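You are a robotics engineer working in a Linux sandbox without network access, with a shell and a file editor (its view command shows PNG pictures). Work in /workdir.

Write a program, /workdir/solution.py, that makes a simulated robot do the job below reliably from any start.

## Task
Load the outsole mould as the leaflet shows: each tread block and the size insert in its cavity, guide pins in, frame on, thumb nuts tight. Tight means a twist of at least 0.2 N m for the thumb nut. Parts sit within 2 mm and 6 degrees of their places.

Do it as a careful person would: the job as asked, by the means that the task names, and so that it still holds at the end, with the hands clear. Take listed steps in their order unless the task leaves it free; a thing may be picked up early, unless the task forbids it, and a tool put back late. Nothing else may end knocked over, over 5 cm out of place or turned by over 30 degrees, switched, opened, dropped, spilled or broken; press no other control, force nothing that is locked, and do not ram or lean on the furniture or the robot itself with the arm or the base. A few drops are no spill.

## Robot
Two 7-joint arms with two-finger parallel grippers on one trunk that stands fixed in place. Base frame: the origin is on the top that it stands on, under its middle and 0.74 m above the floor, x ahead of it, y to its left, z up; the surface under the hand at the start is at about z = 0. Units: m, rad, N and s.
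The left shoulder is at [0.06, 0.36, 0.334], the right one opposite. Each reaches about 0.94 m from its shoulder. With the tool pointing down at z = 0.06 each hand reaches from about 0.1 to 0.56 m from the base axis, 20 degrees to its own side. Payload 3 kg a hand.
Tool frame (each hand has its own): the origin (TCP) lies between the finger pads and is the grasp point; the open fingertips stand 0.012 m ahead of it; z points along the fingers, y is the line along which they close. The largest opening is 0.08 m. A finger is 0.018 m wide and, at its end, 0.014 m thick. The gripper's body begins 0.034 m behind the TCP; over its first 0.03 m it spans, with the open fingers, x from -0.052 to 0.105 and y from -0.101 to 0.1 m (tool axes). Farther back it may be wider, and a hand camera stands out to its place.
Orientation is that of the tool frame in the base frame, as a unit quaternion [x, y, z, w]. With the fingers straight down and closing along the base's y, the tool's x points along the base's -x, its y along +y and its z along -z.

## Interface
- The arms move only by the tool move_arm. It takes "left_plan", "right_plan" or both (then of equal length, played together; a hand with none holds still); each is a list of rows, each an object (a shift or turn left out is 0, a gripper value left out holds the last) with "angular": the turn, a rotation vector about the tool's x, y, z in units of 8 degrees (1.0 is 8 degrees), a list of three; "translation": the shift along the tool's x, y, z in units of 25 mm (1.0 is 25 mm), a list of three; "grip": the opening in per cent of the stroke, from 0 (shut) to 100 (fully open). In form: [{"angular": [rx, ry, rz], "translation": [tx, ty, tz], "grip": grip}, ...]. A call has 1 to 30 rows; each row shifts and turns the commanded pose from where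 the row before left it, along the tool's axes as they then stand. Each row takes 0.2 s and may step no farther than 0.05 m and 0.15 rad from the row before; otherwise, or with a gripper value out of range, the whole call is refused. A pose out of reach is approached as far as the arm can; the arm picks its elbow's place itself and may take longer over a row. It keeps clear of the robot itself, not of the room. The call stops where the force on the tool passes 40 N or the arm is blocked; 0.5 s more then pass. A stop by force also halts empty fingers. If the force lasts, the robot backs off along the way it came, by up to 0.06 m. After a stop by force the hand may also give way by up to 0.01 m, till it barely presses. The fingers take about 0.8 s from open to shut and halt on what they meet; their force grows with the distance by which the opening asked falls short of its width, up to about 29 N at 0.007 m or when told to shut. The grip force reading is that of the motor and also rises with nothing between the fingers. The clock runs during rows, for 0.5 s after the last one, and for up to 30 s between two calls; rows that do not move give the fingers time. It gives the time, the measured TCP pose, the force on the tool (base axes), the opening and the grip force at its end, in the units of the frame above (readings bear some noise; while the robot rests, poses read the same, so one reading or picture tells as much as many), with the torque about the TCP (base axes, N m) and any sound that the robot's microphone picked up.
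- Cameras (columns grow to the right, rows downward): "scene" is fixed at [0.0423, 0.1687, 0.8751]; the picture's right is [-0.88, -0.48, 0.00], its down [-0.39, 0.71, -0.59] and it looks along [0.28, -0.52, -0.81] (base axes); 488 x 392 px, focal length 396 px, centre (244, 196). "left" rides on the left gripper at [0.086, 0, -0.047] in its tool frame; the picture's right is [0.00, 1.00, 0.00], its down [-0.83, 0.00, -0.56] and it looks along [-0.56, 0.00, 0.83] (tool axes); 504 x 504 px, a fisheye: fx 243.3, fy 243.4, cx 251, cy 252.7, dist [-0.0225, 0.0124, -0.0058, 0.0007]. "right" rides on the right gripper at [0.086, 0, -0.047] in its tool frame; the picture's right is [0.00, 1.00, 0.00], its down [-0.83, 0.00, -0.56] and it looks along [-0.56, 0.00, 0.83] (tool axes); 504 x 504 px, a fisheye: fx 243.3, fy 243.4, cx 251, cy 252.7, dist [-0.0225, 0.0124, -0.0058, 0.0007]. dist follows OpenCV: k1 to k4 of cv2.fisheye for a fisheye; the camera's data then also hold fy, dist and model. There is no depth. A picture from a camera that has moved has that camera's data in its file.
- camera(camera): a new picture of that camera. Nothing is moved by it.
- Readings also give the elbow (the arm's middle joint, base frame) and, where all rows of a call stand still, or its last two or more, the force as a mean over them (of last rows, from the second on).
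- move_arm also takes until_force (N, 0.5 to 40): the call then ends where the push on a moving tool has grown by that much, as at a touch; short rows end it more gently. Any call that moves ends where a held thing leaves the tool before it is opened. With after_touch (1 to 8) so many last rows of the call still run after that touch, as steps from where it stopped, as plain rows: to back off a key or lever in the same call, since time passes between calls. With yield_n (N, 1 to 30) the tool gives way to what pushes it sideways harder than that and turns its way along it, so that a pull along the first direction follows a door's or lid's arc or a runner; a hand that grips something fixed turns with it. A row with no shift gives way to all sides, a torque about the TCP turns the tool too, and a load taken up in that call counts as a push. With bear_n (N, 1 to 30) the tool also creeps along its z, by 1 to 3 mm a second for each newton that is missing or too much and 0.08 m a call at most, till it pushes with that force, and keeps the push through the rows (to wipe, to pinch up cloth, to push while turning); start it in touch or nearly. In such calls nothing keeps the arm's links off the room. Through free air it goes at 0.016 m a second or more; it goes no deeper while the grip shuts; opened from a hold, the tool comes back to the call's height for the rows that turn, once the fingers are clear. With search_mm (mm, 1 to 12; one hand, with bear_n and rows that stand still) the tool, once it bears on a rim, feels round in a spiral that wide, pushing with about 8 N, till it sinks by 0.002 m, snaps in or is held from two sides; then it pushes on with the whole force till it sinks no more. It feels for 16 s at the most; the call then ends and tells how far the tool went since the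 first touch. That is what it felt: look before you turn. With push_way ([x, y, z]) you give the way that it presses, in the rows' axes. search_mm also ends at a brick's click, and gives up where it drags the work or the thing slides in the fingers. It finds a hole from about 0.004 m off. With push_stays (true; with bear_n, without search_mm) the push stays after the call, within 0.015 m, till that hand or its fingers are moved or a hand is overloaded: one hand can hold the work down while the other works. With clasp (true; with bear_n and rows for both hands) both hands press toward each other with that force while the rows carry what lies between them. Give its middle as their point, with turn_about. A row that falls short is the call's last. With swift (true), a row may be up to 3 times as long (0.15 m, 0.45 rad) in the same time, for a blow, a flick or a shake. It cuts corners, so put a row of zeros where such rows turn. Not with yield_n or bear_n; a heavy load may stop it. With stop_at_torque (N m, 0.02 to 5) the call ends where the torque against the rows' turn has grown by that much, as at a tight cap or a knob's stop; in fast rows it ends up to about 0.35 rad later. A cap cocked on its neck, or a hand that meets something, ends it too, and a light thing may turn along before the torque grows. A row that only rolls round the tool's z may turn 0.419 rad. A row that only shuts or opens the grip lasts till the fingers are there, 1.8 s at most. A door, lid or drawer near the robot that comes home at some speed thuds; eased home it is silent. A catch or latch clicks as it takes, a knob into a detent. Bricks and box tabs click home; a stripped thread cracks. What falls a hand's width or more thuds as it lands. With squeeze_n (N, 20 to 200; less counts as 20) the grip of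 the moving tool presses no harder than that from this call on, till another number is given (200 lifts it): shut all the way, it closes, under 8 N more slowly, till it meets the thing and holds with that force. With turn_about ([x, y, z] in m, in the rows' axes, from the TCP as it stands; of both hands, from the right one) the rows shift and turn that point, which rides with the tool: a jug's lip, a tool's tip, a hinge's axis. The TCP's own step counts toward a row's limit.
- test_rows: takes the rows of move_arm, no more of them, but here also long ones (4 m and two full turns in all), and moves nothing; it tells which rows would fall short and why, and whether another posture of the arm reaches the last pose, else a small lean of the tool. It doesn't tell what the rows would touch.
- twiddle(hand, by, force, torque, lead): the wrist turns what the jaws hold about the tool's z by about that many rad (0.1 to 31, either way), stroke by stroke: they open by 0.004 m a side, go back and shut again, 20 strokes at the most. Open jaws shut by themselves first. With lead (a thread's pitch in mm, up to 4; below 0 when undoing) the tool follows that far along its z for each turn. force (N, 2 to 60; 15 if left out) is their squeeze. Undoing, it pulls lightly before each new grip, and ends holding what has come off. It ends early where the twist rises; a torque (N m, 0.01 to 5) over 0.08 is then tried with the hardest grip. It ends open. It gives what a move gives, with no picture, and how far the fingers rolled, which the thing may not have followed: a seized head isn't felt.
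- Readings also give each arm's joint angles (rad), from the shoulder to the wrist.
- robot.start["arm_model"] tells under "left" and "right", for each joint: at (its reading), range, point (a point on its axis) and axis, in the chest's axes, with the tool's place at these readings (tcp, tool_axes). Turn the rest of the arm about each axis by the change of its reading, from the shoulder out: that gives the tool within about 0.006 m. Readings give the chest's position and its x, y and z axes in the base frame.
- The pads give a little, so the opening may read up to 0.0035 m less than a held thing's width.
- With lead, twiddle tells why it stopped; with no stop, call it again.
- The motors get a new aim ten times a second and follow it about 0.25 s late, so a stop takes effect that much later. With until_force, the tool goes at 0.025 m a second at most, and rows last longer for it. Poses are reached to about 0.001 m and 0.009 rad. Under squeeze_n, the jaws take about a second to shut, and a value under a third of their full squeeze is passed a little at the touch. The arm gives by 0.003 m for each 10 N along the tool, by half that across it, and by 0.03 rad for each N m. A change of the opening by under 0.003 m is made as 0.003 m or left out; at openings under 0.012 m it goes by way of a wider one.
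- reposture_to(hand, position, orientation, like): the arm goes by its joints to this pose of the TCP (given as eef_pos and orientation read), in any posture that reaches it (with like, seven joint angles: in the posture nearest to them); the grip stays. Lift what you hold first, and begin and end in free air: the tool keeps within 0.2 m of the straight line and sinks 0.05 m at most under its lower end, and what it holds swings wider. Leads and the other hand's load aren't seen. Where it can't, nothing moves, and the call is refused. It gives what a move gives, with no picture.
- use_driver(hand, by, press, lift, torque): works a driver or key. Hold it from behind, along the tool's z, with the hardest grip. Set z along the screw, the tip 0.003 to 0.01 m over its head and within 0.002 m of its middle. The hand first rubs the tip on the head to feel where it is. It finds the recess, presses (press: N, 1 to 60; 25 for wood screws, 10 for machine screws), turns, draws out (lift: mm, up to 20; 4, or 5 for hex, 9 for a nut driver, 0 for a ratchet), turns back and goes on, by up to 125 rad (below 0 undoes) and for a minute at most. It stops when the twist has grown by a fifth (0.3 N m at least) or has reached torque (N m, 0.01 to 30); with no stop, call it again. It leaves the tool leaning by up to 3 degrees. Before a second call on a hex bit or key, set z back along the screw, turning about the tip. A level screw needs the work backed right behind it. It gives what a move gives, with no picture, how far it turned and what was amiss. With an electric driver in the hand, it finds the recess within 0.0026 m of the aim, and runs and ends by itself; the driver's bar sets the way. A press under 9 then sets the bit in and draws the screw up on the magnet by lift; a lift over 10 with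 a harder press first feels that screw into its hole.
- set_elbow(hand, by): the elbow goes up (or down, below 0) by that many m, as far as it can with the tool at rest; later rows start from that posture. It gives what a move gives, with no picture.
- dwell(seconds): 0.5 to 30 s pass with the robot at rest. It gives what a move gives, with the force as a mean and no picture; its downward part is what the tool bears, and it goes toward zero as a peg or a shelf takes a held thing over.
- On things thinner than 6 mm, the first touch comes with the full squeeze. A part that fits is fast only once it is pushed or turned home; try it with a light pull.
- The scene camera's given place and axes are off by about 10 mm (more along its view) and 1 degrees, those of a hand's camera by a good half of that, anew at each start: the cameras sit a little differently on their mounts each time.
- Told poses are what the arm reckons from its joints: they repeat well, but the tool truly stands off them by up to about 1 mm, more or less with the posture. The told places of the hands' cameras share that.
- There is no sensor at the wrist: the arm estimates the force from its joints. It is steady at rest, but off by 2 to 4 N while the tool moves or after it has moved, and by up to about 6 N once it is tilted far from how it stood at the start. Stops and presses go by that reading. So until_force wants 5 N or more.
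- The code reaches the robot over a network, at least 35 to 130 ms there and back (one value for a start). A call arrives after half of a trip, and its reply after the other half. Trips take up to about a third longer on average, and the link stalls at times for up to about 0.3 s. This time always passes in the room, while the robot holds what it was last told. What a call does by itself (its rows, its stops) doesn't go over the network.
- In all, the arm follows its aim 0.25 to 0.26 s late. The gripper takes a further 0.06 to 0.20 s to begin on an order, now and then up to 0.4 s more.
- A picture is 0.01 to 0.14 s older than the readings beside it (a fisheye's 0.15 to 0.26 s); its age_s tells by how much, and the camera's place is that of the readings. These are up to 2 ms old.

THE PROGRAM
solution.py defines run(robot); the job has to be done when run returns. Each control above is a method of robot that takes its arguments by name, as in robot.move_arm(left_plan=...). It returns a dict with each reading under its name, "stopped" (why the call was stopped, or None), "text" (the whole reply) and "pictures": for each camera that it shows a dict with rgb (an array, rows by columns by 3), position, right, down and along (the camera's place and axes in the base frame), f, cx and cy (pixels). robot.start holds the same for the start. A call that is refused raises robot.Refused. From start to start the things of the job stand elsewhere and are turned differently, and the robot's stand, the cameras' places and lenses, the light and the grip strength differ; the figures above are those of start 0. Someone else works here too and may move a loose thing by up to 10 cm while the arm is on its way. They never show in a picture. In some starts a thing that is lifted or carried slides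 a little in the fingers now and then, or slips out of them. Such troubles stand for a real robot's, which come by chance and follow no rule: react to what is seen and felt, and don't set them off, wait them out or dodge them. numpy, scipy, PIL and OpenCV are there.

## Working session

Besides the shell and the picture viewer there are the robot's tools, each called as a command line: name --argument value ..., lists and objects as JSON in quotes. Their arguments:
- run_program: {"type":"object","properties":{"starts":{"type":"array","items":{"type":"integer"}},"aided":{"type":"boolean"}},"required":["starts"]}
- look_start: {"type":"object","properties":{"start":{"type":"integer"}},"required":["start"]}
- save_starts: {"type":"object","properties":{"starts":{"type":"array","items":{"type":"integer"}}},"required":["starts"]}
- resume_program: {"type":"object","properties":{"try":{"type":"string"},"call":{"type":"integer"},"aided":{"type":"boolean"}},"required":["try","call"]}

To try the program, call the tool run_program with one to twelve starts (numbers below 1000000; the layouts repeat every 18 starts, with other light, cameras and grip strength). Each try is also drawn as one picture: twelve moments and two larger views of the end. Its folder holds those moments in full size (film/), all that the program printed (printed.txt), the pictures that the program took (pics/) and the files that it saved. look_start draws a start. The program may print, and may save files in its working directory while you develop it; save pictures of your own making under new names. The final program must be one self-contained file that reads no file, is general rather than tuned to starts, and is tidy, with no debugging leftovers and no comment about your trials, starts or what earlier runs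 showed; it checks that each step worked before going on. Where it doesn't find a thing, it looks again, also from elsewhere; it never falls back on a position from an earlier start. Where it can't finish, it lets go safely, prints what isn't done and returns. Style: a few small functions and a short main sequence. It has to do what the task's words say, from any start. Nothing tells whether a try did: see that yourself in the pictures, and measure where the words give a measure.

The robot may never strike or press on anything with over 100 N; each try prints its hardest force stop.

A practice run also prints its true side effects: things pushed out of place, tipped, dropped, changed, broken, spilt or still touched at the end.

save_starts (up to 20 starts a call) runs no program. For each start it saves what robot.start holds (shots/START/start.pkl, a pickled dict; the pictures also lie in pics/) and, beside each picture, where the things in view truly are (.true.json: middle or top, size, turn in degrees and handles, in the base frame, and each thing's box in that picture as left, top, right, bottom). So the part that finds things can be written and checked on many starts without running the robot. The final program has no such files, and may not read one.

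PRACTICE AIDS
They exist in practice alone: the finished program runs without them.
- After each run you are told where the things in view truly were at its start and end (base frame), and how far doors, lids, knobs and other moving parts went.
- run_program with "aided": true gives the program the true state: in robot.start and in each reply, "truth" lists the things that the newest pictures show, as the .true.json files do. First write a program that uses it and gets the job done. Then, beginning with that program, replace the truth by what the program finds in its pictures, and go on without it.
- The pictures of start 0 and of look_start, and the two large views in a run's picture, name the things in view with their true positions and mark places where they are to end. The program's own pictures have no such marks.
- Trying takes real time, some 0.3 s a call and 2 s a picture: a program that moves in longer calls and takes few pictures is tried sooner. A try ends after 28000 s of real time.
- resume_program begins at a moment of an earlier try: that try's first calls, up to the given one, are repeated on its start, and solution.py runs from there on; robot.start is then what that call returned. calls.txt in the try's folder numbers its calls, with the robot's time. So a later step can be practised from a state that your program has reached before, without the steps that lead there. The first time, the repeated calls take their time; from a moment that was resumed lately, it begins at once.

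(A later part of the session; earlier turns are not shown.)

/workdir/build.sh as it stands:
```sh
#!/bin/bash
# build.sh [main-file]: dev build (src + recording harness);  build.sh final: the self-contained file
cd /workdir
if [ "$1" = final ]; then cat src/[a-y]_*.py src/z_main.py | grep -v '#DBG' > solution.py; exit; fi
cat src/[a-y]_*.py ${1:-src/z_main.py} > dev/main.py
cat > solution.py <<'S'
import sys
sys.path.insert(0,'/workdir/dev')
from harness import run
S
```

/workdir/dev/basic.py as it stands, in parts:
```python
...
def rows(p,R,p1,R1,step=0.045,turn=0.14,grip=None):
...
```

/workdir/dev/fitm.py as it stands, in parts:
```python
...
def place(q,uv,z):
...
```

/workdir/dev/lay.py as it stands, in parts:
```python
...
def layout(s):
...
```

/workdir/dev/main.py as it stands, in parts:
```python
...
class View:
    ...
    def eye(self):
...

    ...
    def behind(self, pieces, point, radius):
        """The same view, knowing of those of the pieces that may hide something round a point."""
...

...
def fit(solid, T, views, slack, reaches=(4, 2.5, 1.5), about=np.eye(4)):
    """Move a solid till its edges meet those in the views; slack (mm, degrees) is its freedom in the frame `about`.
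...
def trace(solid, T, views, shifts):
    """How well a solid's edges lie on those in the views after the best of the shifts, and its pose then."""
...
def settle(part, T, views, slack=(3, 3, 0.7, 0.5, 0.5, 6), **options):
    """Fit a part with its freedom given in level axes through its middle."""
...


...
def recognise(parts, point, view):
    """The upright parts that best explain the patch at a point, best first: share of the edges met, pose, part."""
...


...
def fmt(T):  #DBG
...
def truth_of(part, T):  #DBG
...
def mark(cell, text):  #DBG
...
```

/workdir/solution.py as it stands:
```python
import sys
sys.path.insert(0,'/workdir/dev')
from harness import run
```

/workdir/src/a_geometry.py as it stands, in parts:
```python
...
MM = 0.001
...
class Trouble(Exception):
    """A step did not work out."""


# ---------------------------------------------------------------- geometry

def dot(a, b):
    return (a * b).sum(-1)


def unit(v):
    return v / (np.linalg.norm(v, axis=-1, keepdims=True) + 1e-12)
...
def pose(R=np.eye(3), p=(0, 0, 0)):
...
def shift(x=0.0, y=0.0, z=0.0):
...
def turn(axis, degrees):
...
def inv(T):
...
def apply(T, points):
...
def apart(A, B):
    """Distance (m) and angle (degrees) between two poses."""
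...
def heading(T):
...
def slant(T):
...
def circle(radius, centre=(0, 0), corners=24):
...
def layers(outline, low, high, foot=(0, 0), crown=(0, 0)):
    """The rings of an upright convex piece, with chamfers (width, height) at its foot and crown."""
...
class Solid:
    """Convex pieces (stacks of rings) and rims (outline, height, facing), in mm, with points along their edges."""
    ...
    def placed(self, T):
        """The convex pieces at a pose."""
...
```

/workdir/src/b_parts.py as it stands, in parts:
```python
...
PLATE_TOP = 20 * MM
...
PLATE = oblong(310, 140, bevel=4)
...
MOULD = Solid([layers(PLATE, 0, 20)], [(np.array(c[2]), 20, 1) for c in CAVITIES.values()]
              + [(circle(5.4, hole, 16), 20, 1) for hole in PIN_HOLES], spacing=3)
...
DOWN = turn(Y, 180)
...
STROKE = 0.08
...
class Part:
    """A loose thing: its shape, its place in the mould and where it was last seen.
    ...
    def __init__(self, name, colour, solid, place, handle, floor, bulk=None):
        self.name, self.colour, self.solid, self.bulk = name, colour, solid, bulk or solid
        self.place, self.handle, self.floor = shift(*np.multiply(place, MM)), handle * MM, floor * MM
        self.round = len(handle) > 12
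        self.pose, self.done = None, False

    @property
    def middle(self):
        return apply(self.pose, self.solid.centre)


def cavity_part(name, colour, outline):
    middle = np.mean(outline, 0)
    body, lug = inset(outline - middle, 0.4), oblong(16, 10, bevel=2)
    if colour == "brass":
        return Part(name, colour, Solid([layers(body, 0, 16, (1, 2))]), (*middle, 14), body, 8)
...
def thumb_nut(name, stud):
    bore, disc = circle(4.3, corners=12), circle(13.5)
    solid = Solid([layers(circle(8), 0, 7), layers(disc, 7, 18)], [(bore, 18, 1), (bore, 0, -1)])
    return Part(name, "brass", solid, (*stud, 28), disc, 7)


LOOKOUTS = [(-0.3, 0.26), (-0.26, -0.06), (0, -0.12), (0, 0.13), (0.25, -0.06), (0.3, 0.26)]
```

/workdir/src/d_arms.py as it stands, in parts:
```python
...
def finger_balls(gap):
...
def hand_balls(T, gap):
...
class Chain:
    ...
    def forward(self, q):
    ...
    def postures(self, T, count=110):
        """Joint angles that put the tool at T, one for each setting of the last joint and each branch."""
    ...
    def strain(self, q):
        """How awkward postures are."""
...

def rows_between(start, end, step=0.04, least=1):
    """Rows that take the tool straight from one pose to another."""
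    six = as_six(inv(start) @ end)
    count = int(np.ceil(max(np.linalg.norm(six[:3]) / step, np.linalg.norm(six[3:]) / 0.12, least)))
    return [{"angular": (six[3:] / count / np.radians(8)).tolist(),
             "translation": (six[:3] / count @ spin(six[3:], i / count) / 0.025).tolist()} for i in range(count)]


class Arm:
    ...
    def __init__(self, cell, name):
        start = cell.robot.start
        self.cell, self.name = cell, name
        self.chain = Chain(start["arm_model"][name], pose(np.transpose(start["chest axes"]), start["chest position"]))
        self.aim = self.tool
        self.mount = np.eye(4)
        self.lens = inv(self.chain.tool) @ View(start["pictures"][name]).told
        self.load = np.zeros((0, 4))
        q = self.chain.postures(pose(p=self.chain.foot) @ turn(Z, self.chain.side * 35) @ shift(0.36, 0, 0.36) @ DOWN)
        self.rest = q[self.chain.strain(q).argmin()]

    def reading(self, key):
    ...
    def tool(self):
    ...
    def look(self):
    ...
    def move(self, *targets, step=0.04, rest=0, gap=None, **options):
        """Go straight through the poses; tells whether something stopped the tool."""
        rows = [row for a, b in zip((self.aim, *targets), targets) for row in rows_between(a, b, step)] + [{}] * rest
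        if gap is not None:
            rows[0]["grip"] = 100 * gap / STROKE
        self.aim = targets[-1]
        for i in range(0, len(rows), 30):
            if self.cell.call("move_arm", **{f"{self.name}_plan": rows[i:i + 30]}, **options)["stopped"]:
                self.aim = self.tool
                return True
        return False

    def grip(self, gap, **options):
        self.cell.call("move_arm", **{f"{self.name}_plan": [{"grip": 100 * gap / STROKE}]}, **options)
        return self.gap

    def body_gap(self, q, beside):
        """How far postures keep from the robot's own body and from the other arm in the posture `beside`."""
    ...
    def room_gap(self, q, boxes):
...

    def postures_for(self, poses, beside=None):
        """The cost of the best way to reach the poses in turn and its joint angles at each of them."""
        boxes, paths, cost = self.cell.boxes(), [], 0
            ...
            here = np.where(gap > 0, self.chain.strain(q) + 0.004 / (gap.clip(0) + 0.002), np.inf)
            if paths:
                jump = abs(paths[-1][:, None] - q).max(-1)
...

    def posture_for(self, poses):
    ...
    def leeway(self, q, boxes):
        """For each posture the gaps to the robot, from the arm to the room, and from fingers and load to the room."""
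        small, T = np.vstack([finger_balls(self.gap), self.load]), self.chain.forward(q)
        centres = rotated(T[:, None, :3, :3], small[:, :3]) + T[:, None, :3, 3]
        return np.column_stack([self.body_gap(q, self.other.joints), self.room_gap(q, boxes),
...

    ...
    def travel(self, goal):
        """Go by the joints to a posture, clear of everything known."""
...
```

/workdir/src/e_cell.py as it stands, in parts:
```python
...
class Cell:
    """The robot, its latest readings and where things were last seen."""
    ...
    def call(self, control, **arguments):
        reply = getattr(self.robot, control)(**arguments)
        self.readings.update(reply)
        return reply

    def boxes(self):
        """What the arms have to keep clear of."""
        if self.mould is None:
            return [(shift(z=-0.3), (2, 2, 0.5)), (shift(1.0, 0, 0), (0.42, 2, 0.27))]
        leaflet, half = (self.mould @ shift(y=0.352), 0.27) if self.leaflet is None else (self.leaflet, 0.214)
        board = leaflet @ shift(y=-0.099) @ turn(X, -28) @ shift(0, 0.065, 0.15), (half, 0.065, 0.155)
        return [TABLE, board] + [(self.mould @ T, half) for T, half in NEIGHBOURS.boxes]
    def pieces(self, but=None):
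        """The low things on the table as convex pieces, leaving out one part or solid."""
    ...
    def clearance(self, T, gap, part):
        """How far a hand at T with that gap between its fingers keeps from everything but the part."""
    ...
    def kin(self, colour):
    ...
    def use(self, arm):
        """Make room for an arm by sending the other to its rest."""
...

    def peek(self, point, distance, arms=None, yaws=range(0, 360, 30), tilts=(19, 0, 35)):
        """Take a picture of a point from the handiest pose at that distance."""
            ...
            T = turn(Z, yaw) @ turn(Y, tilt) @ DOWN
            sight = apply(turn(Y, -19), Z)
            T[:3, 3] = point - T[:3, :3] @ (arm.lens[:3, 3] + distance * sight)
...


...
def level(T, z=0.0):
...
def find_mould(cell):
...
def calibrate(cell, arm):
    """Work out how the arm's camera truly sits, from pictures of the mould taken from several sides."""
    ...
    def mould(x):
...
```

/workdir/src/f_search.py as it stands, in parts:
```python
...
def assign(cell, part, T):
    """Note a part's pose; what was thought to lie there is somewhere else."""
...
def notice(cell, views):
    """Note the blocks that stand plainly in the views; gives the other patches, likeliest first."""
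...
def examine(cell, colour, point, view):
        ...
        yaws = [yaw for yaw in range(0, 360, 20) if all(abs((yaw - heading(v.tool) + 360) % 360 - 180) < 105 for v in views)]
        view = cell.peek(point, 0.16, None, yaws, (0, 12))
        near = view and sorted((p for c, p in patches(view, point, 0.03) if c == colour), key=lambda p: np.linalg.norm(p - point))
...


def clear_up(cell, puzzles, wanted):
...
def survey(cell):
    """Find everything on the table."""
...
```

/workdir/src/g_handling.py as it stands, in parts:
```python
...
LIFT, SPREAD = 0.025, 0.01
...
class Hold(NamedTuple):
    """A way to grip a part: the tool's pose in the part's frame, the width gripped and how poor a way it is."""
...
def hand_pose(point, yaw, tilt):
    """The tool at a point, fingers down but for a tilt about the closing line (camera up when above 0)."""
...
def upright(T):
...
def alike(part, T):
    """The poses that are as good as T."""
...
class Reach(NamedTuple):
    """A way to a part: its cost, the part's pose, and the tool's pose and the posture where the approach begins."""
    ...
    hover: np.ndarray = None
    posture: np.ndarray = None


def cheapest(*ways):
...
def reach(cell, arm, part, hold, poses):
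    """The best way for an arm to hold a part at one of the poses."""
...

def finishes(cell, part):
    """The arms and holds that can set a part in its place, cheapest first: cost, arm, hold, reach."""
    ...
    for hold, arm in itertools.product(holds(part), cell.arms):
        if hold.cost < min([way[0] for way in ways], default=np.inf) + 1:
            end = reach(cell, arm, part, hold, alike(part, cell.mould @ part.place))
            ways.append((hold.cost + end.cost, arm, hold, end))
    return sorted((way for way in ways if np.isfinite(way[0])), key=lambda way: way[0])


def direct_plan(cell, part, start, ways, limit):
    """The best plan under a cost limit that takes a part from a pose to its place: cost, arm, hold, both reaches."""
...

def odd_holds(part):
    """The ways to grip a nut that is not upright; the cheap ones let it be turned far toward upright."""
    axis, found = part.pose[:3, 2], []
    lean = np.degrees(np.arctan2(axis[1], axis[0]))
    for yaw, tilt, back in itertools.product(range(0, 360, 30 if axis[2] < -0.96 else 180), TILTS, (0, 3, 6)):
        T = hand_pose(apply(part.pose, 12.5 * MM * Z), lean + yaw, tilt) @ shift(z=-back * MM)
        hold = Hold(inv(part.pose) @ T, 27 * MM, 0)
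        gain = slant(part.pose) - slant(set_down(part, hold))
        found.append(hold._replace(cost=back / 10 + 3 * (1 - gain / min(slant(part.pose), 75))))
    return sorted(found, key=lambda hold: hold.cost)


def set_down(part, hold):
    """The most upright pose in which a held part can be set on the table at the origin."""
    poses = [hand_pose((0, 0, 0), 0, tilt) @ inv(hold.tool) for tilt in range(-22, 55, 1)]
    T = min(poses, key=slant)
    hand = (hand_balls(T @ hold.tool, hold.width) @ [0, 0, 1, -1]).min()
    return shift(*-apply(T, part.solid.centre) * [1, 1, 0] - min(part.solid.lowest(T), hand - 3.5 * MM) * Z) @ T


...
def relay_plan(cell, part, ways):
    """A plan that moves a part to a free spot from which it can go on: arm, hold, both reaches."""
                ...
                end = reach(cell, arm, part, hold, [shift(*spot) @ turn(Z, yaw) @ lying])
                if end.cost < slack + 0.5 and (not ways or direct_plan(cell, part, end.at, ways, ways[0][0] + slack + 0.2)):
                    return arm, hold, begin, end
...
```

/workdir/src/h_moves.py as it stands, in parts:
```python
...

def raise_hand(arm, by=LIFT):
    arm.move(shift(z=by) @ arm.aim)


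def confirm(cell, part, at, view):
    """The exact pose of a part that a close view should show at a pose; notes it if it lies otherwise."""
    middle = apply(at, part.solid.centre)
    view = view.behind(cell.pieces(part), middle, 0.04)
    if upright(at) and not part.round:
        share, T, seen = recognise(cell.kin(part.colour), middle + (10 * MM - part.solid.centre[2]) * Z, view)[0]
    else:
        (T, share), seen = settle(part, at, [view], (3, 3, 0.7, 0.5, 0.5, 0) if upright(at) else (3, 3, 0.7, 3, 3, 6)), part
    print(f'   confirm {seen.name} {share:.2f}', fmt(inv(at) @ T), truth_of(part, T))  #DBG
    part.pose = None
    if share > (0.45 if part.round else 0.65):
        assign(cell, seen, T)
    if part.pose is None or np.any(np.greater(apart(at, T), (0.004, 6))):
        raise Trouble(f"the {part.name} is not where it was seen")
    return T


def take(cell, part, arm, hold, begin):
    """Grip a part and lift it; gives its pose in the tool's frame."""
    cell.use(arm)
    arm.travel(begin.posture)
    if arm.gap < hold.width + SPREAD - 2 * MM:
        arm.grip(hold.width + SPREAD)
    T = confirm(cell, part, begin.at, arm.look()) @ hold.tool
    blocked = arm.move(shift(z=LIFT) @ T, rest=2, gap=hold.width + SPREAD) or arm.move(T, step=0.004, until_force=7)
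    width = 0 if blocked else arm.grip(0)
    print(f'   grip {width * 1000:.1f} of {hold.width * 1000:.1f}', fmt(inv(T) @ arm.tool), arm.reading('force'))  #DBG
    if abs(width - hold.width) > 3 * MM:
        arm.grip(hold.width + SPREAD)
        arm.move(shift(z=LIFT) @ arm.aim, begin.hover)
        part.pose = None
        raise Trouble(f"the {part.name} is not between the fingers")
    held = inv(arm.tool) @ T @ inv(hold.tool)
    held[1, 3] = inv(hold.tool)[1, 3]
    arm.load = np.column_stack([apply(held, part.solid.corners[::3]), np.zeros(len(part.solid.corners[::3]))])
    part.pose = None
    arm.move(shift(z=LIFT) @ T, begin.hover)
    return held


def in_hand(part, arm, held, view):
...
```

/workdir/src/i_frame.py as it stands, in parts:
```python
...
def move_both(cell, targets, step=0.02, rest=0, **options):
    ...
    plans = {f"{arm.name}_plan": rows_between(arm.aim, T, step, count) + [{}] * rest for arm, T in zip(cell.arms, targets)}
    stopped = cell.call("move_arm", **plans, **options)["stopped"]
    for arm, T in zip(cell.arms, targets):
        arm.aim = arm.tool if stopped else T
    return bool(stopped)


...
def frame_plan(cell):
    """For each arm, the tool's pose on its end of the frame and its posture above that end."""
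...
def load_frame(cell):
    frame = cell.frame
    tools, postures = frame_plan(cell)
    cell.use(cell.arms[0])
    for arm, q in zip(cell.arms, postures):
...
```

View /workdir/v/a.png

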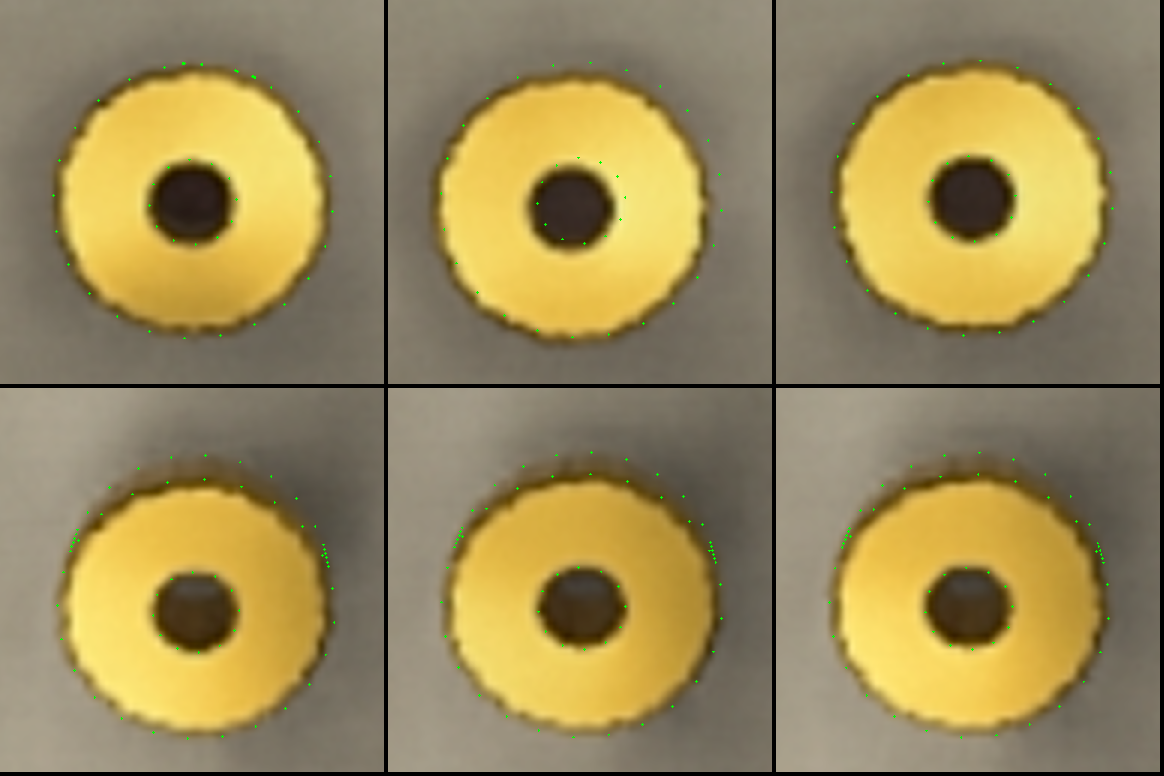

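```bash
cd /workdir && python - <<'E'
def sub(f,*pairs):
    s=open(f).read()
    for a,b in zip(pairs[::2],pairs[1::2]):
        assert a in s,(f,a)
        s=s.replace(a,b)
    open(f,'w').write(s)
open('dev/ed.py','w').write('''def sub(f,*pairs):
    f='/workdir/src/'+f; s=open(f).read()
    for a,b in zip(pairs[::2],pairs[1::2]):
        assert a in s,(f,a)
        s=s.replace(a,b)
    open(f,'w').write(s)
def swap(f,start,end,new):
    """replace from the text `start` up to (not including) `end` (None = end of file)"""
    f='/workdir/src/'+f; s=open(f).read(); a=s.index(start); b=len(s) if end is None else s.index(end,a+1)
    open(f,'w').write(s[:a]+new+s[b:])
''')
import sys; sys.path.insert(0,'dev')
from ed import *
sub('b_parts.py',"self.pose, self.done = None, False","self.pose, self.last, self.done = None, None, False",
"""    solid = Solid([layers(circle(8), 0, 7), layers(disc, 7, 18)], [(bore, 18, 1), (bore, 0, -1)])
""","""    solid = Solid([layers(circle(8), 0, 7), layers(circle(13.1), 7, 18)], [(bore, 18, 1), (bore, 0, -1)])
""",
"        return apply(self.pose, self.solid.centre)\n","""        return apply(self.pose, self.solid.centre)

    def lose(self, near=None):
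        \"\"\"Forget the part's pose but for a hint of where to look.\"\"\"
        self.last = self.middle if near is None else near
        self.pose, self.done = None, False
""")
sub('d_arms.py',"def rows_between(start, end, step=0.04, least=1):","def rows_between(start, end, step, least=1):",
"    count = int(np.ceil(max(np.linalg.norm(six[:3]) / step, np.linalg.norm(six[3:]) / 0.12, least)))\n",
"""    roll = abs(six[:5]).max() < 1e-9
    six[:5] *= not roll
    count = int(np.ceil(max(np.linalg.norm(six[:3]) / step, np.linalg.norm(six[3:]) / (0.3 if roll else 0.14), least)))
""",
"        self.load = np.zeros((0, 4))\n","        self.load = None\n",
"""        self.aim = targets[-1]
        for i in range(0, len(rows), 30):
            if self.cell.call("move_arm", **{f"{self.name}_plan": rows[i:i + 30]}, **options)["stopped"]:
                self.aim = self.tool
                return True
        return False
""","""        self.aim = targets[-1]
        return any(self.cell.call("move_arm", **{f"{self.name}_plan": rows[i:i + 30]}, **options)["stopped"]
                   for i in range(0, len(rows), 30))
""",
"""    def grip(self, gap, **options):
        self.cell.call("move_arm", **{f"{self.name}_plan": [{"grip": 100 * gap / STROKE}]}, **options)
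""","""    def grip(self, gap):
        self.load = None
        self.cell.call("move_arm", **{f"{self.name}_plan": [{"grip": 100 * gap / STROKE}]})
""",
"        small, T = np.vstack([finger_balls(self.gap), self.load]), self.chain.forward(q)\n",
"        small, T = finger_balls(self.gap), self.chain.forward(q)\n        if self.load is not None:\n            small = np.vstack([small, np.pad(self.load, ((0, 0), (0, 1)))])\n")
sub('e_cell.py',"""        self.readings.update(reply)
""","""        self.readings.update(reply)
        for arm in self.arms:
            if reply["stopped"] and (f"{arm.name}_plan" in arguments or arguments.get("hand") == arm.name):
                arm.aim = arm.tool
        for arm in self.arms:
            if arm.load is not None and arm.gap < 3 * MM:
                arm.load = None
                raise Slip(arm)
""",
"def peek(self, point, distance, arms=None, yaws=range(0, 360, 30), tilts=(19, 0, 35)):","def peek(self, point, distance, arms=None, yaws=range(0, 360, 30), tilts=(19, 0, 35), aslant=19):",
"apply(turn(Y, -19), Z)","apply(turn(Y, -aslant), Z)")
sub('a_geometry.py','''    """A step did not work out."""
''','''    """A step did not work out."""


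class Slip(Trouble):
    """What an arm held has left its fingers."""

    def __init__(self, arm):
        super().__init__(f"it slipped out of the {arm.name} hand")
        self.where = arm.tool[:3, 3]
''')
sub('f_search.py',"cell.peek(point, 0.16, None, yaws, (0, 12))","cell.peek(point, 0.16, None, yaws, (0, 12), 36)")
sub('g_handling.py',"    posture: np.ndarray = None\n","    posture: np.ndarray = None\n    sweep: float = 0\n",
"""            end = reach(cell, arm, part, hold, alike(part, cell.mould @ part.place))
""","""            goal = cell.mould @ part.place
            end = turning(cell, arm, part, hold) if part in cell.nuts else reach(cell, arm, part, hold, alike(part, goal))
""",
"def finishes(cell, part):",'''def turning(cell, arm, part, hold):
    """The best way for an arm to hold a nut on its stud with room to turn it to and fro."""
    poses = [cell.mould @ part.place @ turn(Z, -yaw) for yaw in range(0, 720, 15)]
    free = 2 * [cell.clearance(at @ hold.tool, hold.width + SPREAD, part) > 0.5 * MM
                and np.isfinite(arm.posture_for([at @ hold.tool])[0]) for at in poses[:24]]
    best = Reach()
    for steps in (14, 10, 7, 5, 4):
        for first in range(0, 24, 1 + steps // 6):
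            if all(free[first:first + steps + 1]) and 4 / steps < best.cost:
                near = shift(z=LIFT) @ poses[first] @ hold.tool
                stroke = [at @ hold.tool for at in poses[first:first + steps:2] + [poses[first + steps]]]
                cost, q = arm.posture_for([near @ shift(z=-0.05), near] + stroke)
                best = cheapest(best, Reach(cost + 4 / steps, poses[first], near @ shift(z=-0.05), q, 15 * steps))
    return best


def finishes(cell, part):''')
swap('g_handling.py',"def odd_holds","def set_down",'''def odd_holds(part):
    """The ways to grip a part that is not upright; the cheap ones let it be turned far toward upright."""
    axis, found = part.pose[:3, 2], []
    points, grip = apply(part.pose, part.solid.points), apply(part.pose, part.core)
    for yaw, tilt in itertools.product(range(0, 360, 30), (-25, -15, 0, 15, 30, 45)):
        T = hand_pose(grip, np.degrees(np.arctan2(axis[1], axis[0])) + yaw, tilt) @ shift(z=-3 * MM)
        depth = points[:, 2].min() + 1.5 * MM - (hand_balls(T, 0) @ [0, 0, 1, -1])[:16].min()
        T = shift(z=max(depth, 0)) @ T
        x, y, z = apply(inv(T), points).T
        y = y[(abs(x) < 9 * MM) & (z < 12 * MM)]
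        if len(y):
            hold = Hold(inv(part.pose) @ T @ shift(y=(y.min() + y.max()) / 2), np.ptp(y), 0)
            gain = (slant(part.pose) - slant(set_down(part, hold))) / min(slant(part.pose), 80)
            skew = abs(np.sin(np.radians(2 * yaw))) * np.hypot(*axis[:2])
            found.append(hold._replace(cost=3 * (1 - gain) + skew + abs(tilt) / 200))
    return sorted(found, key=lambda hold: hold.cost)


''')
sub('g_handling.py',"for tilt in range(-22, 55, 1)]","for tilt in range(-25, 56)]")
sub('b_parts.py',"        self.round = len(handle) > 12\n","        self.round = len(handle) > 12\n        self.core = max(solid.boxes, key=lambda box: box[1].prod())[0][:3, 3]\n")
swap('h_moves.py',"def raise_hand",None,'''def confirm(cell, part, at, view):
    """The exact pose of a part that a close view should show at a pose; notes it if it lies otherwise."""
    middle = apply(at, part.solid.centre)
    view = view.behind(cell.pieces(part), middle, 0.04)
    if upright(at) and not part.round:
        share, T, seen = recognise(cell.kin(part.colour), middle + (10 * MM - part.solid.centre[2]) * Z, view)[0]
    else:
        shifts = np.array([(x, y, 0) for x in range(-5, 6) for y in range(-5, 6)]) * MM
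        slack = (3, 3, 0.7, 0.5, 0.5, 0) if upright(at) else (3, 3, 0.7, 3, 3, 6)
        (T, share), seen = settle(part, trace(part.solid, at, [view], shifts)[1], [view], slack), part
    print(f'   confirm {seen.name} {share:.2f}', fmt(inv(at) @ T), truth_of(part, T))  #DBG
    part.lose()
    if share > (0.45 if part.round else 0.6):
        assign(cell, seen, T)
    if part.pose is None or np.any(np.greater(apart(at, T), (0.004, 6))):
        raise Trouble("it is not where it was seen")
    return T


def release(arm, gap, hover):
    arm.grip(gap)
    arm.move(shift(z=LIFT) @ arm.aim, hover, rest=2)


def take(cell, part, arm, hold, begin):
    """Grip a part and lift it; gives its pose in the tool's frame."""
    cell.use(arm)
    arm.travel(begin.posture)
    if arm.gap < hold.width + SPREAD - 2 * MM:
        arm.grip(hold.width + SPREAD)
    at = confirm(cell, part, begin.at, arm.look())
    T = at @ hold.tool
    blocked = arm.move(shift(z=LIFT) @ T, rest=2, gap=hold.width + SPREAD) or arm.move(T, step=0.004, until_force=7)
    width = 0 if blocked else arm.grip(0)
    print(f'   grip {width * 1000:.1f} of {hold.width * 1000:.1f}', fmt(inv(T) @ arm.tool))  #DBG
    part.lose()
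    if not max(0.6 * hold.width, 4 * MM) < width < hold.width + 4 * MM:
        release(arm, hold.width + SPREAD, begin.hover)
        raise Trouble("it is not between the fingers")
    held = inv(arm.tool) @ at
    held[1, 3] = inv(hold.tool)[1, 3]
    arm.load = apply(held, part.solid.corners[::3])
    arm.move(shift(z=LIFT) @ T, begin.hover)
    return held


def in_hand(part, held, view):
    """The held part's pose in the tool's frame as the view shows it."""
    T, share = fit(part.solid, view.tool @ held, [view], (2, 0.7, 1, 1, 4, 1), about=inv(held))
    print(f'   in hand {share:.2f}', fmt(inv(view.tool) @ T @ inv(held)), truth_of(part, view.tool @ held))  #DBG
    return held


def mould_in(cell, view):
    """How the mould seems displaced in this view, which makes up for small errors of the arm."""
    base = cell.frame if cell.frame.done else Part("mould", None, MOULD, (0, 0, 0), PLATE, 0)
    view = copy.copy(view)
    view.screens = view.screens + [piece for part in cell.parts if part.done and part is not base
                                   for piece in part.bulk.placed(part.pose)]
    T, share = fit(base.solid, cell.mould @ base.place, [view], (1.5, 1.5, 1, 0.2, 0.2, 0.5), (3, 2, 1.5))
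    print(f'   mould {share:.2f}', fmt(inv(cell.mould @ base.place) @ T))  #DBG
    return T @ inv(cell.mould @ base.place) if share > 0.4 else np.eye(4)


def line_up(cell, part, arm, end, held):
    """Bring the held part above its place; gives that place as the arm reckons it and the part's pose in the hand."""
    arm.travel(end.posture)
    view = arm.look()
    held = in_hand(part, held, view)
    view.screens = view.screens + part.solid.placed(view.tool @ held)
    return mould_in(cell, view) @ end.at, held


def seated(cell, part, goal, view):
    """Whether a view shows the part in its place."""
    view = view.behind(cell.pieces(part), goal[:3, 3], 0.04)
    share = settle(part, goal, [view], (0.6, 0.6, 0.5, 0.7, 0.7, 0.7), reaches=(2, 1.5))[1]
    T, other = settle(part, shift(z=2 * MM) @ goal, [view], (1.5, 1.5, 3, 6, 6, 2))
    print(f'   seated {share:.2f} other {other:.2f}', fmt(inv(goal) @ T), truth_of(part, goal))  #DBG
    return share > 0.45 and (share > other - 0.1 or np.all(np.less(apart(goal, T), (1.5 * MM, 4))))


def finish(cell, part, arm, hold, end, goal):
    """Let go of a part in its place and check it."""
    release(arm, hold.width + SPREAD, end.hover)
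    part.pose = end.at
    if not seated(cell, part, goal, arm.look()):
        part.lose()
        raise Trouble("it does not sit in its place")
    part.done = True


def insert(cell, part, arm, hold, end, held):
    """Set the held part into its place in the mould."""
    goal, held = line_up(cell, part, arm, end, held)
    T = goal @ inv(held)
    arm.move(shift(z=LIFT) @ T, shift(z=PLATE_TOP - part.place[2, 3] + 3 * MM) @ T, step=0.02)
    stopped = arm.move(shift(z=-2 * MM) @ T, step=0.002, until_force=18)
    print('   down', stopped, fmt(inv(goal) @ arm.tool @ held), arm.reading('force'), truth_of(part, goal))  #DBG
    finish(cell, part, arm, hold, end, goal)


def set_aside(cell, part, arm, hold, end, held):
    """Set the held part down on the table."""
    arm.travel(end.posture)
    T = end.at @ inv(held)
    arm.move(shift(z=LIFT) @ T, shift(z=6 * MM) @ T)
    arm.move(T, step=0.002, until_force=6)
    release(arm, hold.width + SPREAD, end.hover)
    part.pose = level(end.at) if slant(end.at) < 30 else end.at
    if not upright(part.pose):
        part.lose()


PITCH, THREAD, TIGHT = 1.3 * MM, 8 * MM, 0.3


def screw_on(cell, part, arm, hold, end, held):
    """Set the held nut on its stud and turn it, stroke by stroke, till it is tight."""
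    goal, held = line_up(cell, part, arm, end, held)
    arm.move(shift(z=LIFT) @ goal @ inv(held), shift(z=THREAD + 4 * MM) @ goal @ inv(held), step=0.02)
    arm.move(shift(z=THREAD - 1.5 * MM) @ goal @ inv(held), step=0.001, until_force=10)
    print('   down', fmt(inv(goal) @ arm.tool @ held), arm.reading('force'), truth_of(part, goal))  #DBG

    def stroke(start, stop, height, **options):
        angles = np.linspace(start, stop, int(abs(stop - start) / 7.5) + 2)
        if slant(hold.tool @ DOWN) < 1:
            return arm.move(shift(z=height - (inv(goal) @ arm.aim @ held)[2, 3]) @ arm.aim,
                            *(shift(z=height - (inv(goal) @ arm.aim @ held)[2, 3]) @ arm.aim @ turn(Z, a - start) for a in np.linspace(start, stop, 4)[1:]), **options)
        return arm.move(*(shift(z=height) @ goal @ turn(Z, -a) @ inv(held) for a in angles), **options)

    turned, tight = 0, 0
    while turned < 9 * 360 and tight < 2:
        height = max(THREAD - 1.5 * MM - PITCH * turned / 360, 0)
        stopped = stroke(0, end.sweep, height, stop_at_torque=TIGHT)
        angle = (-heading(inv(goal) @ arm.tool @ held) + 30) % 360 - 30
        print(f'   stroke {turned:.0f} +{angle:.0f}', stopped, round(arm.gap * 1000, 1), arm.reading('force'), arm.reading('ft_torque'), fmt(inv(arm.aim) @ arm.tool))  #DBG
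        if turned == 0:
            T = arm.aim
            print('   pull', arm.move(shift(z=5 * MM) @ T, step=0.001, until_force=6), fmt(inv(T) @ arm.tool), arm.reading('force'))  #DBG
            arm.move(T)
        turned, tight = turned + angle, (tight + 1) * stopped
        arm.grip(hold.width + SPREAD)
        stroke(angle, 0, max(THREAD - 1.5 * MM - PITCH * turned / 360, 0))
        if tight < 2:
            arm.grip(0)
    finish(cell, part, arm, hold, end, goal)


def find(cell, part):
    """Look for a part, first round where it was last, then all over the table."""
    for point in [part.last] * (part.last is not None) + [apply(cell.mould, np.array([u, v, 0])) for u, v in LOOKOUTS]:
        if part.pose is None:
            view = cell.peek(point * [1, 1, 0], 0.25)
            clear_up(cell, notice(cell, [view] if view else []), [part])
    if part.pose is None:
        raise Trouble("it is not to be seen")


def shift_part(cell, part, ways):
    """Move a part one step on: to its place if one of the ways can take it there, else to a free spot."""
    plan = ways and upright(part.pose) and direct_plan(cell, part, part.pose, ways, ways[0][0] + 2.5)
    put = set_aside if not plan else screw_on if part in cell.nuts else insert
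    plan = plan or relay_plan(cell, part, ways)
    if not plan:
        raise Trouble("it is out of reach")
    arm, hold, begin, end = plan
    print('  ', put.__name__, arm.name, 'tilt', round(slant(begin.at @ hold.tool @ DOWN)), round(slant(end.at @ hold.tool @ DOWN)), 'slant', round(slant(begin.at)), round(slant(end.at)), 'width', round(hold.width * 1000), f'{begin.cost:.1f} {end.cost:.1f}', end.sweep or '')  #DBG
    try:
        put(cell, part, arm, hold, end, take(cell, part, arm, hold, begin))
    except Slip as slip:
        part.lose(slip.where)
        print('   SLIP at', (slip.where * 1000).round(), 'call', REC.n)  #DBG
        arm.move(shift(z=0.03) @ arm.aim)
        raise


def load(cell, part):
    """Bring a part to its place, by way of a free spot where no one grip can take it there."""
    for _ in range(6):
        mark(cell, part.name)  #DBG
        try:
            find(cell, part)
            if part is cell.frame:
                load_frame(cell)
            else:
                shift_part(cell, part, finishes(cell, part))
        except Trouble as trouble:
            print(f"{part.name}: {trouble}")
            if "reach" in str(trouble) or "to be seen" in str(trouble): return  #DBG
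        if part.done:
            return


def clear_mould(cell):
    """Take loose parts off the mould."""
    for part in cell.parts:
        if part.pose is not None and not part.done and part is not cell.frame:
            if (abs(apply(inv(cell.mould), part.middle)[:2]) < (0.16, 0.075)).all():
                mark(cell, part.name + ' off the mould')  #DBG
                try:
                    shift_part(cell, part, ())
                except Trouble as trouble:
                    print(f"{part.name}: {trouble}")
''')
sub('g_handling.py',"(not ways or direct_plan(cell, part, end.at, ways, ways[0][0] + slack + 0.2))","(not ways or not upright(part.pose)\n                                               or direct_plan(cell, part, end.at, ways, ways[0][0] + slack + 0.2))")
sub('i_frame.py',"""    stopped = cell.call("move_arm", **plans, **options)["stopped"]
    for arm, T in zip(cell.arms, targets):
        arm.aim = arm.tool if stopped else T
    return bool(stopped)
""","""    for arm, T in zip(cell.arms, targets):
        arm.aim = T
    return bool(cell.call("move_arm", **plans, **options)["stopped"])
""","    tools, postures = frame_plan(cell)\n","    plan = frame_plan(cell)\n    if not plan:\n        raise Trouble('it is out of reach')\n    tools, postures = plan\n")
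E
cat > src/z_main.py <<'E'


def carry_on(cell):
    clear_mould(cell)
    for part in cell.parts:
        if not part.done:
            load(cell, part)
    mark(cell, 'end')  #DBG
    for arm in cell.arms:
        arm.travel(arm.rest)
    print("not done:", [part.name for part in cell.parts if not part.done])


def run(robot):
    cell = Cell(robot)
    find_mould(cell)
    for arm in cell.arms[::-1]:
        calibrate(cell, arm)
    clear_up(cell, notice(cell, survey(cell)), cell.fillings + cell.nuts)
    carry_on(cell)
E
./build.sh; cat > dev/t26.py <<'E'
from lay import *
import sys,time
for s in map(int,sys.argv[1:]):
    cell=layout(s); t0=time.time()
    for p in cell.fillings+cell.pins+[cell.frame]: p.pose=cell.mould@p.place
    for n in cell.nuts: n.pose=None
    for n in cell.nuts:
        print(s,truth.Y0[s],n.name,[(round(c,1),a.name[0],round(slant(h.tool@DOWN)),e.sweep) for c,a,h,e in finishes(cell,n)],round(time.time()-t0)); n.pose=cell.mould@n.place
E
cd dev; OMP_NUM_THREADS=1 python t26.py 0 12 10 15 4 3
```

```text
0 -0.35 far thumb nut [(np.float64(2.0), 'r', 0, 150), (np.float64(2.0), 'l', 12, 105), (np.float64(2.3), 'l', 15, 75), (np.float64(2.3), 'r', 22, 105), (np.float64(2.4), 'l', 22, 75), (np.float64(2.4), 'r', 30, 105), (np.float64(2.6), 'r', 12, 105), (np.float64(2.6), 'r', 15, 75), (np.float64(2.8), 'l', 30, 60), (np.float64(2.9), 'r', 48, 150), (np.float64(3.7), 'l', 48, 60)] 26
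0 -0.35 near thumb nut [(np.float64(2.7), 'l', 22, 60), (np.float64(3.6), 'r', 48, 75), (np.float64(3.9), 'l', 48, 60)] 28
12 -0.3 far thumb nut [(np.float64(1.3), 'l', 0, 210), (np.float64(1.7), 'l', 12, 150), (np.float64(1.9), 'l', 15, 105), (np.float64(2.0), 'l', 22, 105), (np.float64(2.0), 'r', 0, 105), (np.float64(2.2), 'r', 22, 105), (np.float64(2.3), 'r', 30, 105), (np.float64(2.3), 'r', 15, 105), (np.float64(2.5), 'l', 30, 75), (np.float64(2.5), 'r', 12, 150), (np.float64(2.9), 'r', 48, 150), (np.float64(3.5), 'l', 48, 75)] 33
12 -0.3 near thumb nut [(np.float64(2.1), 'l', 22, 105), (np.float64(3.1), 'r', 12, 75), (np.float64(3.1), 'r', 48, 105), (np.float64(3.4), 'l', 48, 75), (np.float64(4.0), 'r', 30, 60)] 36
10 -0.25 far thumb nut [(np.float64(1.1), 'l', 0, 210), (np.float64(1.5), 'l', 12, 150), (np.float64(1.6), 'l', 15, 150), (np.float64(1.9), 'l', 22, 150), (np.float64(1.9), 'r', 12, 210), (np.float64(1.9), 'r', 15, 105), (np.float64(2.0), 'r', 0, 210), (np.float64(2.2), 'l', 30, 150), (np.float64(2.2), 'r', 22, 75), (np.float64(2.3), 'r', 30, 150), (np.float64(2.8), 'r', 48, 150), (np.float64(3.3), 'l', 48, 75)] 42
10 -0.25 near thumb nut [(np.float64(1.5), 'l', 12, 105), (np.float64(1.9), 'l', 22, 105), (np.float64(2.1), 'l', 15, 75), (np.float64(2.4), 'l', 30, 105), (np.float64(2.7), 'r', 12, 105), (np.float64(2.9), 'r', 30, 75), (np.float64(3.0), 'r', 48, 105), (np.float64(3.2), 'r', 15, 105), (np.float64(3.3), 'l', 48, 75), (np.float64(4.3), 'r', 22, 60)] 52
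15 -0.2 far thumb nut [(np.float64(1.0), 'l', 0, 210), (np.float64(1.3), 'l', 12, 150), (np.float64(1.4), 'l', 15, 210), (np.float64(1.6), 'r', 0, 210), (np.float64(1.7), 'r', 15, 150), (np.float64(1.8), 'l', 22, 150), (np.float64(1.8), 'r', 12, 150), (np.float64(2.0), 'r', 22, 105), (np.float64(2.1), 'l', 30, 150), (np.float64(2.2), 'r', 30, 150), (np.float64(2.8), 'r', 48, 150), (np.float64(3.1), 'l', 48, 105)] 48
15 -0.2 near thumb nut [(np.float64(0.9), 'l', 0, 210), (np.float64(1.4), 'l', 12, 150), (np.float64(1.6), 'l', 15, 105), (np.float64(1.8), 'l', 22, 150), (np.float64(2.0), 'r', 0, 150), (np.float64(2.3), 'r', 22, 105), (np.float64(2.3), 'l', 30, 150), (np.float64(2.4), 'r', 30, 105), (np.float64(2.5), 'r', 12, 150), (np.float64(2.7), 'r', 15, 105)] 80
4 -0.15 far thumb nut [(np.float64(0.9), 'l', 0, 150), (np.float64(1.1), 'r', 0, 210), (np.float64(1.3), 'l', 12, 210), (np.float64(1.3), 'l', 15, 210), (np.float64(1.5), 'r', 12, 150), (np.float64(1.5), 'r', 15, 150), (np.float64(1.7), 'l', 22, 150), (np.float64(2.0), 'r', 22, 150), (np.float64(2.1), 'l', 30, 150), (np.float64(2.1), 'r', 30, 150)] 46
4 -0.15 near thumb nut [(np.float64(0.9), 'l', 0, 210), (np.float64(1.3), 'l', 12, 210), (np.float64(1.4), 'l', 15, 210), (np.float64(1.7), 'r', 12, 150), (np.float64(1.7), 'r', 15, 150), (np.float64(1.9), 'l', 22, 105), (np.float64(2.0), 'r', 22, 105), (np.float64(2.0), 'r', 0, 210), (np.float64(2.2), 'r', 30, 150), (np.float64(2.2), 'l', 30, 105)] 92
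3 -0.05 far thumb nut [(np.float64(0.8), 'l', 0, 210), (np.float64(0.9), 'r', 0, 210), (np.float64(1.3), 'l', 12, 210), (np.float64(1.3), 'r', 12, 210), (np.float64(1.3), 'r', 15, 210), (np.float64(1.4), 'l', 15, 210), (np.float64(1.7), 'l', 22, 150), (np.float64(1.8), 'r', 22, 150), (np.float64(1.9), 'l', 30, 210), (np.float64(2.0), 'r', 30, 210)] 31
3 -0.05 near thumb nut [(np.float64(1.0), 'l', 0, 210), (np.float64(1.0), 'r', 0, 150), (np.float64(1.4), 'l', 12, 150), (np.float64(1.4), 'r', 12, 210), (np.float64(1.4), 'l', 15, 210), (np.float64(1.4), 'r', 15, 210), (np.float64(1.8), 'r', 22, 150), (np.float64(1.9), 'l', 22, 150), (np.float64(2.1), 'l', 30, 150), (np.float64(2.1), 'r', 30, 150), (np.float64(3.0), 'l', 48, 105), (np.float64(3.0), 'r', 48, 105)] 65
```

```bash
cd /workdir && python - <<'E'
import sys; sys.path.insert(0,'dev')
from ed import *
swap('d_arms.py',"    def postures_for(","            if paths:",'''    def choices(self, T, beside):
        """The postures that put the tool at T clear of everything, and their costs."""
        key = T.round(6).tobytes() + beside.tobytes()
        if key not in self.known:
            q = self.chain.postures(T)
            gap = np.minimum(self.body_gap(q, beside), self.room_gap(q, self.cell.boxes()) - 0.003) if len(q) else np.zeros(0)
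            self.known[key] = q[gap > 0], self.chain.strain(q[gap > 0]) + 0.004 / (gap[gap > 0] + 0.002)
        return self.known[key]

    def postures_for(self, poses, beside=None):
        """The cost of the best way to reach the poses in turn and its joint angles at each of them."""
        paths, cost = [], 0
        for T, other in zip(poses, itertools.repeat(self.other.rest) if beside is None else beside):
            q, here = self.choices(T, other)
            if not len(q):
                return np.inf, None
''')
sub('d_arms.py',"        self.load = None\n        q =","        self.load, self.known = None, {}\n        q =")
sub('e_cell.py',"""        for arm in self.arms:
            if reply["stopped"]""","""        for arm in self.arms:
            arm.known.clear()
            if reply["stopped"]""")
sub('g_handling.py',"        if hold.cost < min([way[0] for way in ways], default=np.inf) + 1:","        if hold.cost < min([way[0] for way in ways], default=np.inf) + (0 if part in cell.nuts else 1):")
swap('h_moves.py',"    def stroke(","    finish(cell, part, arm, hold, end, goal)\n\n\ndef find",'''    def stroke(start, stop, tool, **options):
        height = max(THREAD - 1.5 * MM - PITCH * turned / 360, 0)
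        angles = np.linspace(start, stop, int(np.ceil(abs(stop - start) / 15)) + 1)
        return arm.move(*(shift(z=height) @ goal @ turn(Z, -angle) @ tool for angle in angles), **options)

    turned, tight, tool = 0, 0, inv(held)
    while turned < 9 * 360 and tight < 2:
        stopped = stroke(0, end.sweep, tool, stop_at_torque=TIGHT)
        angle = (30 - heading(inv(goal) @ arm.tool @ inv(tool))) % 360 - 30
        print(f'   stroke {turned:.0f} +{angle:.0f}', stopped, round(arm.gap * 1000, 1), arm.reading('force'), arm.reading('ft_torque'), fmt(inv(arm.aim) @ arm.tool))  #DBG
        if turned == 0:
            T = arm.aim
            print('   pull', arm.move(shift(z=5 * MM) @ T, step=0.001, until_force=6), fmt(inv(T) @ arm.tool), arm.reading('force'))  #DBG
            arm.move(T)
        turned, tight, tool = turned + angle, (tight + 1) * stopped, hold.tool
        arm.grip(hold.width + SPREAD)
        stroke(angle, 0, tool)
        if tight < 2:
            arm.grip(0)
''')
E
./build.sh; cd dev; sed -i 's/round(c,1)/float(round(c,1))/' t26.py; OMP_NUM_THREADS=1 python t26.py 0 3
```

```text
0 -0.35 far thumb nut [(2.0, 'r', 0, 150), (2.0, 'l', 12, 105), (2.3, 'l', 15, 75), (2.3, 'r', 22, 105), (2.4, 'l', 22, 75), (2.4, 'r', 30, 105), (2.5, 'r', 15, 105), (2.6, 'r', 12, 105), (2.8, 'l', 30, 60), (2.9, 'r', 48, 150), (3.7, 'l', 48, 60)] 3
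0 -0.35 near thumb nut [(2.7, 'l', 22, 60), (3.6, 'r', 48, 75), (3.9, 'l', 48, 60)] 4
3 -0.05 far thumb nut [(0.8, 'l', 0, 210), (0.9, 'r', 0, 210), (1.3, 'l', 12, 210), (1.3, 'r', 12, 210), (1.3, 'r', 15, 210), (1.4, 'l', 15, 210)] 3
3 -0.05 near thumb nut [(1.0, 'l', 0, 210), (1.0, 'r', 0, 150), (1.4, 'l', 12, 150), (1.4, 'r', 12, 210), (1.4, 'l', 15, 210), (1.4, 'r', 15, 210), (1.8, 'r', 22, 150), (1.9, 'l', 22, 150)] 9
```

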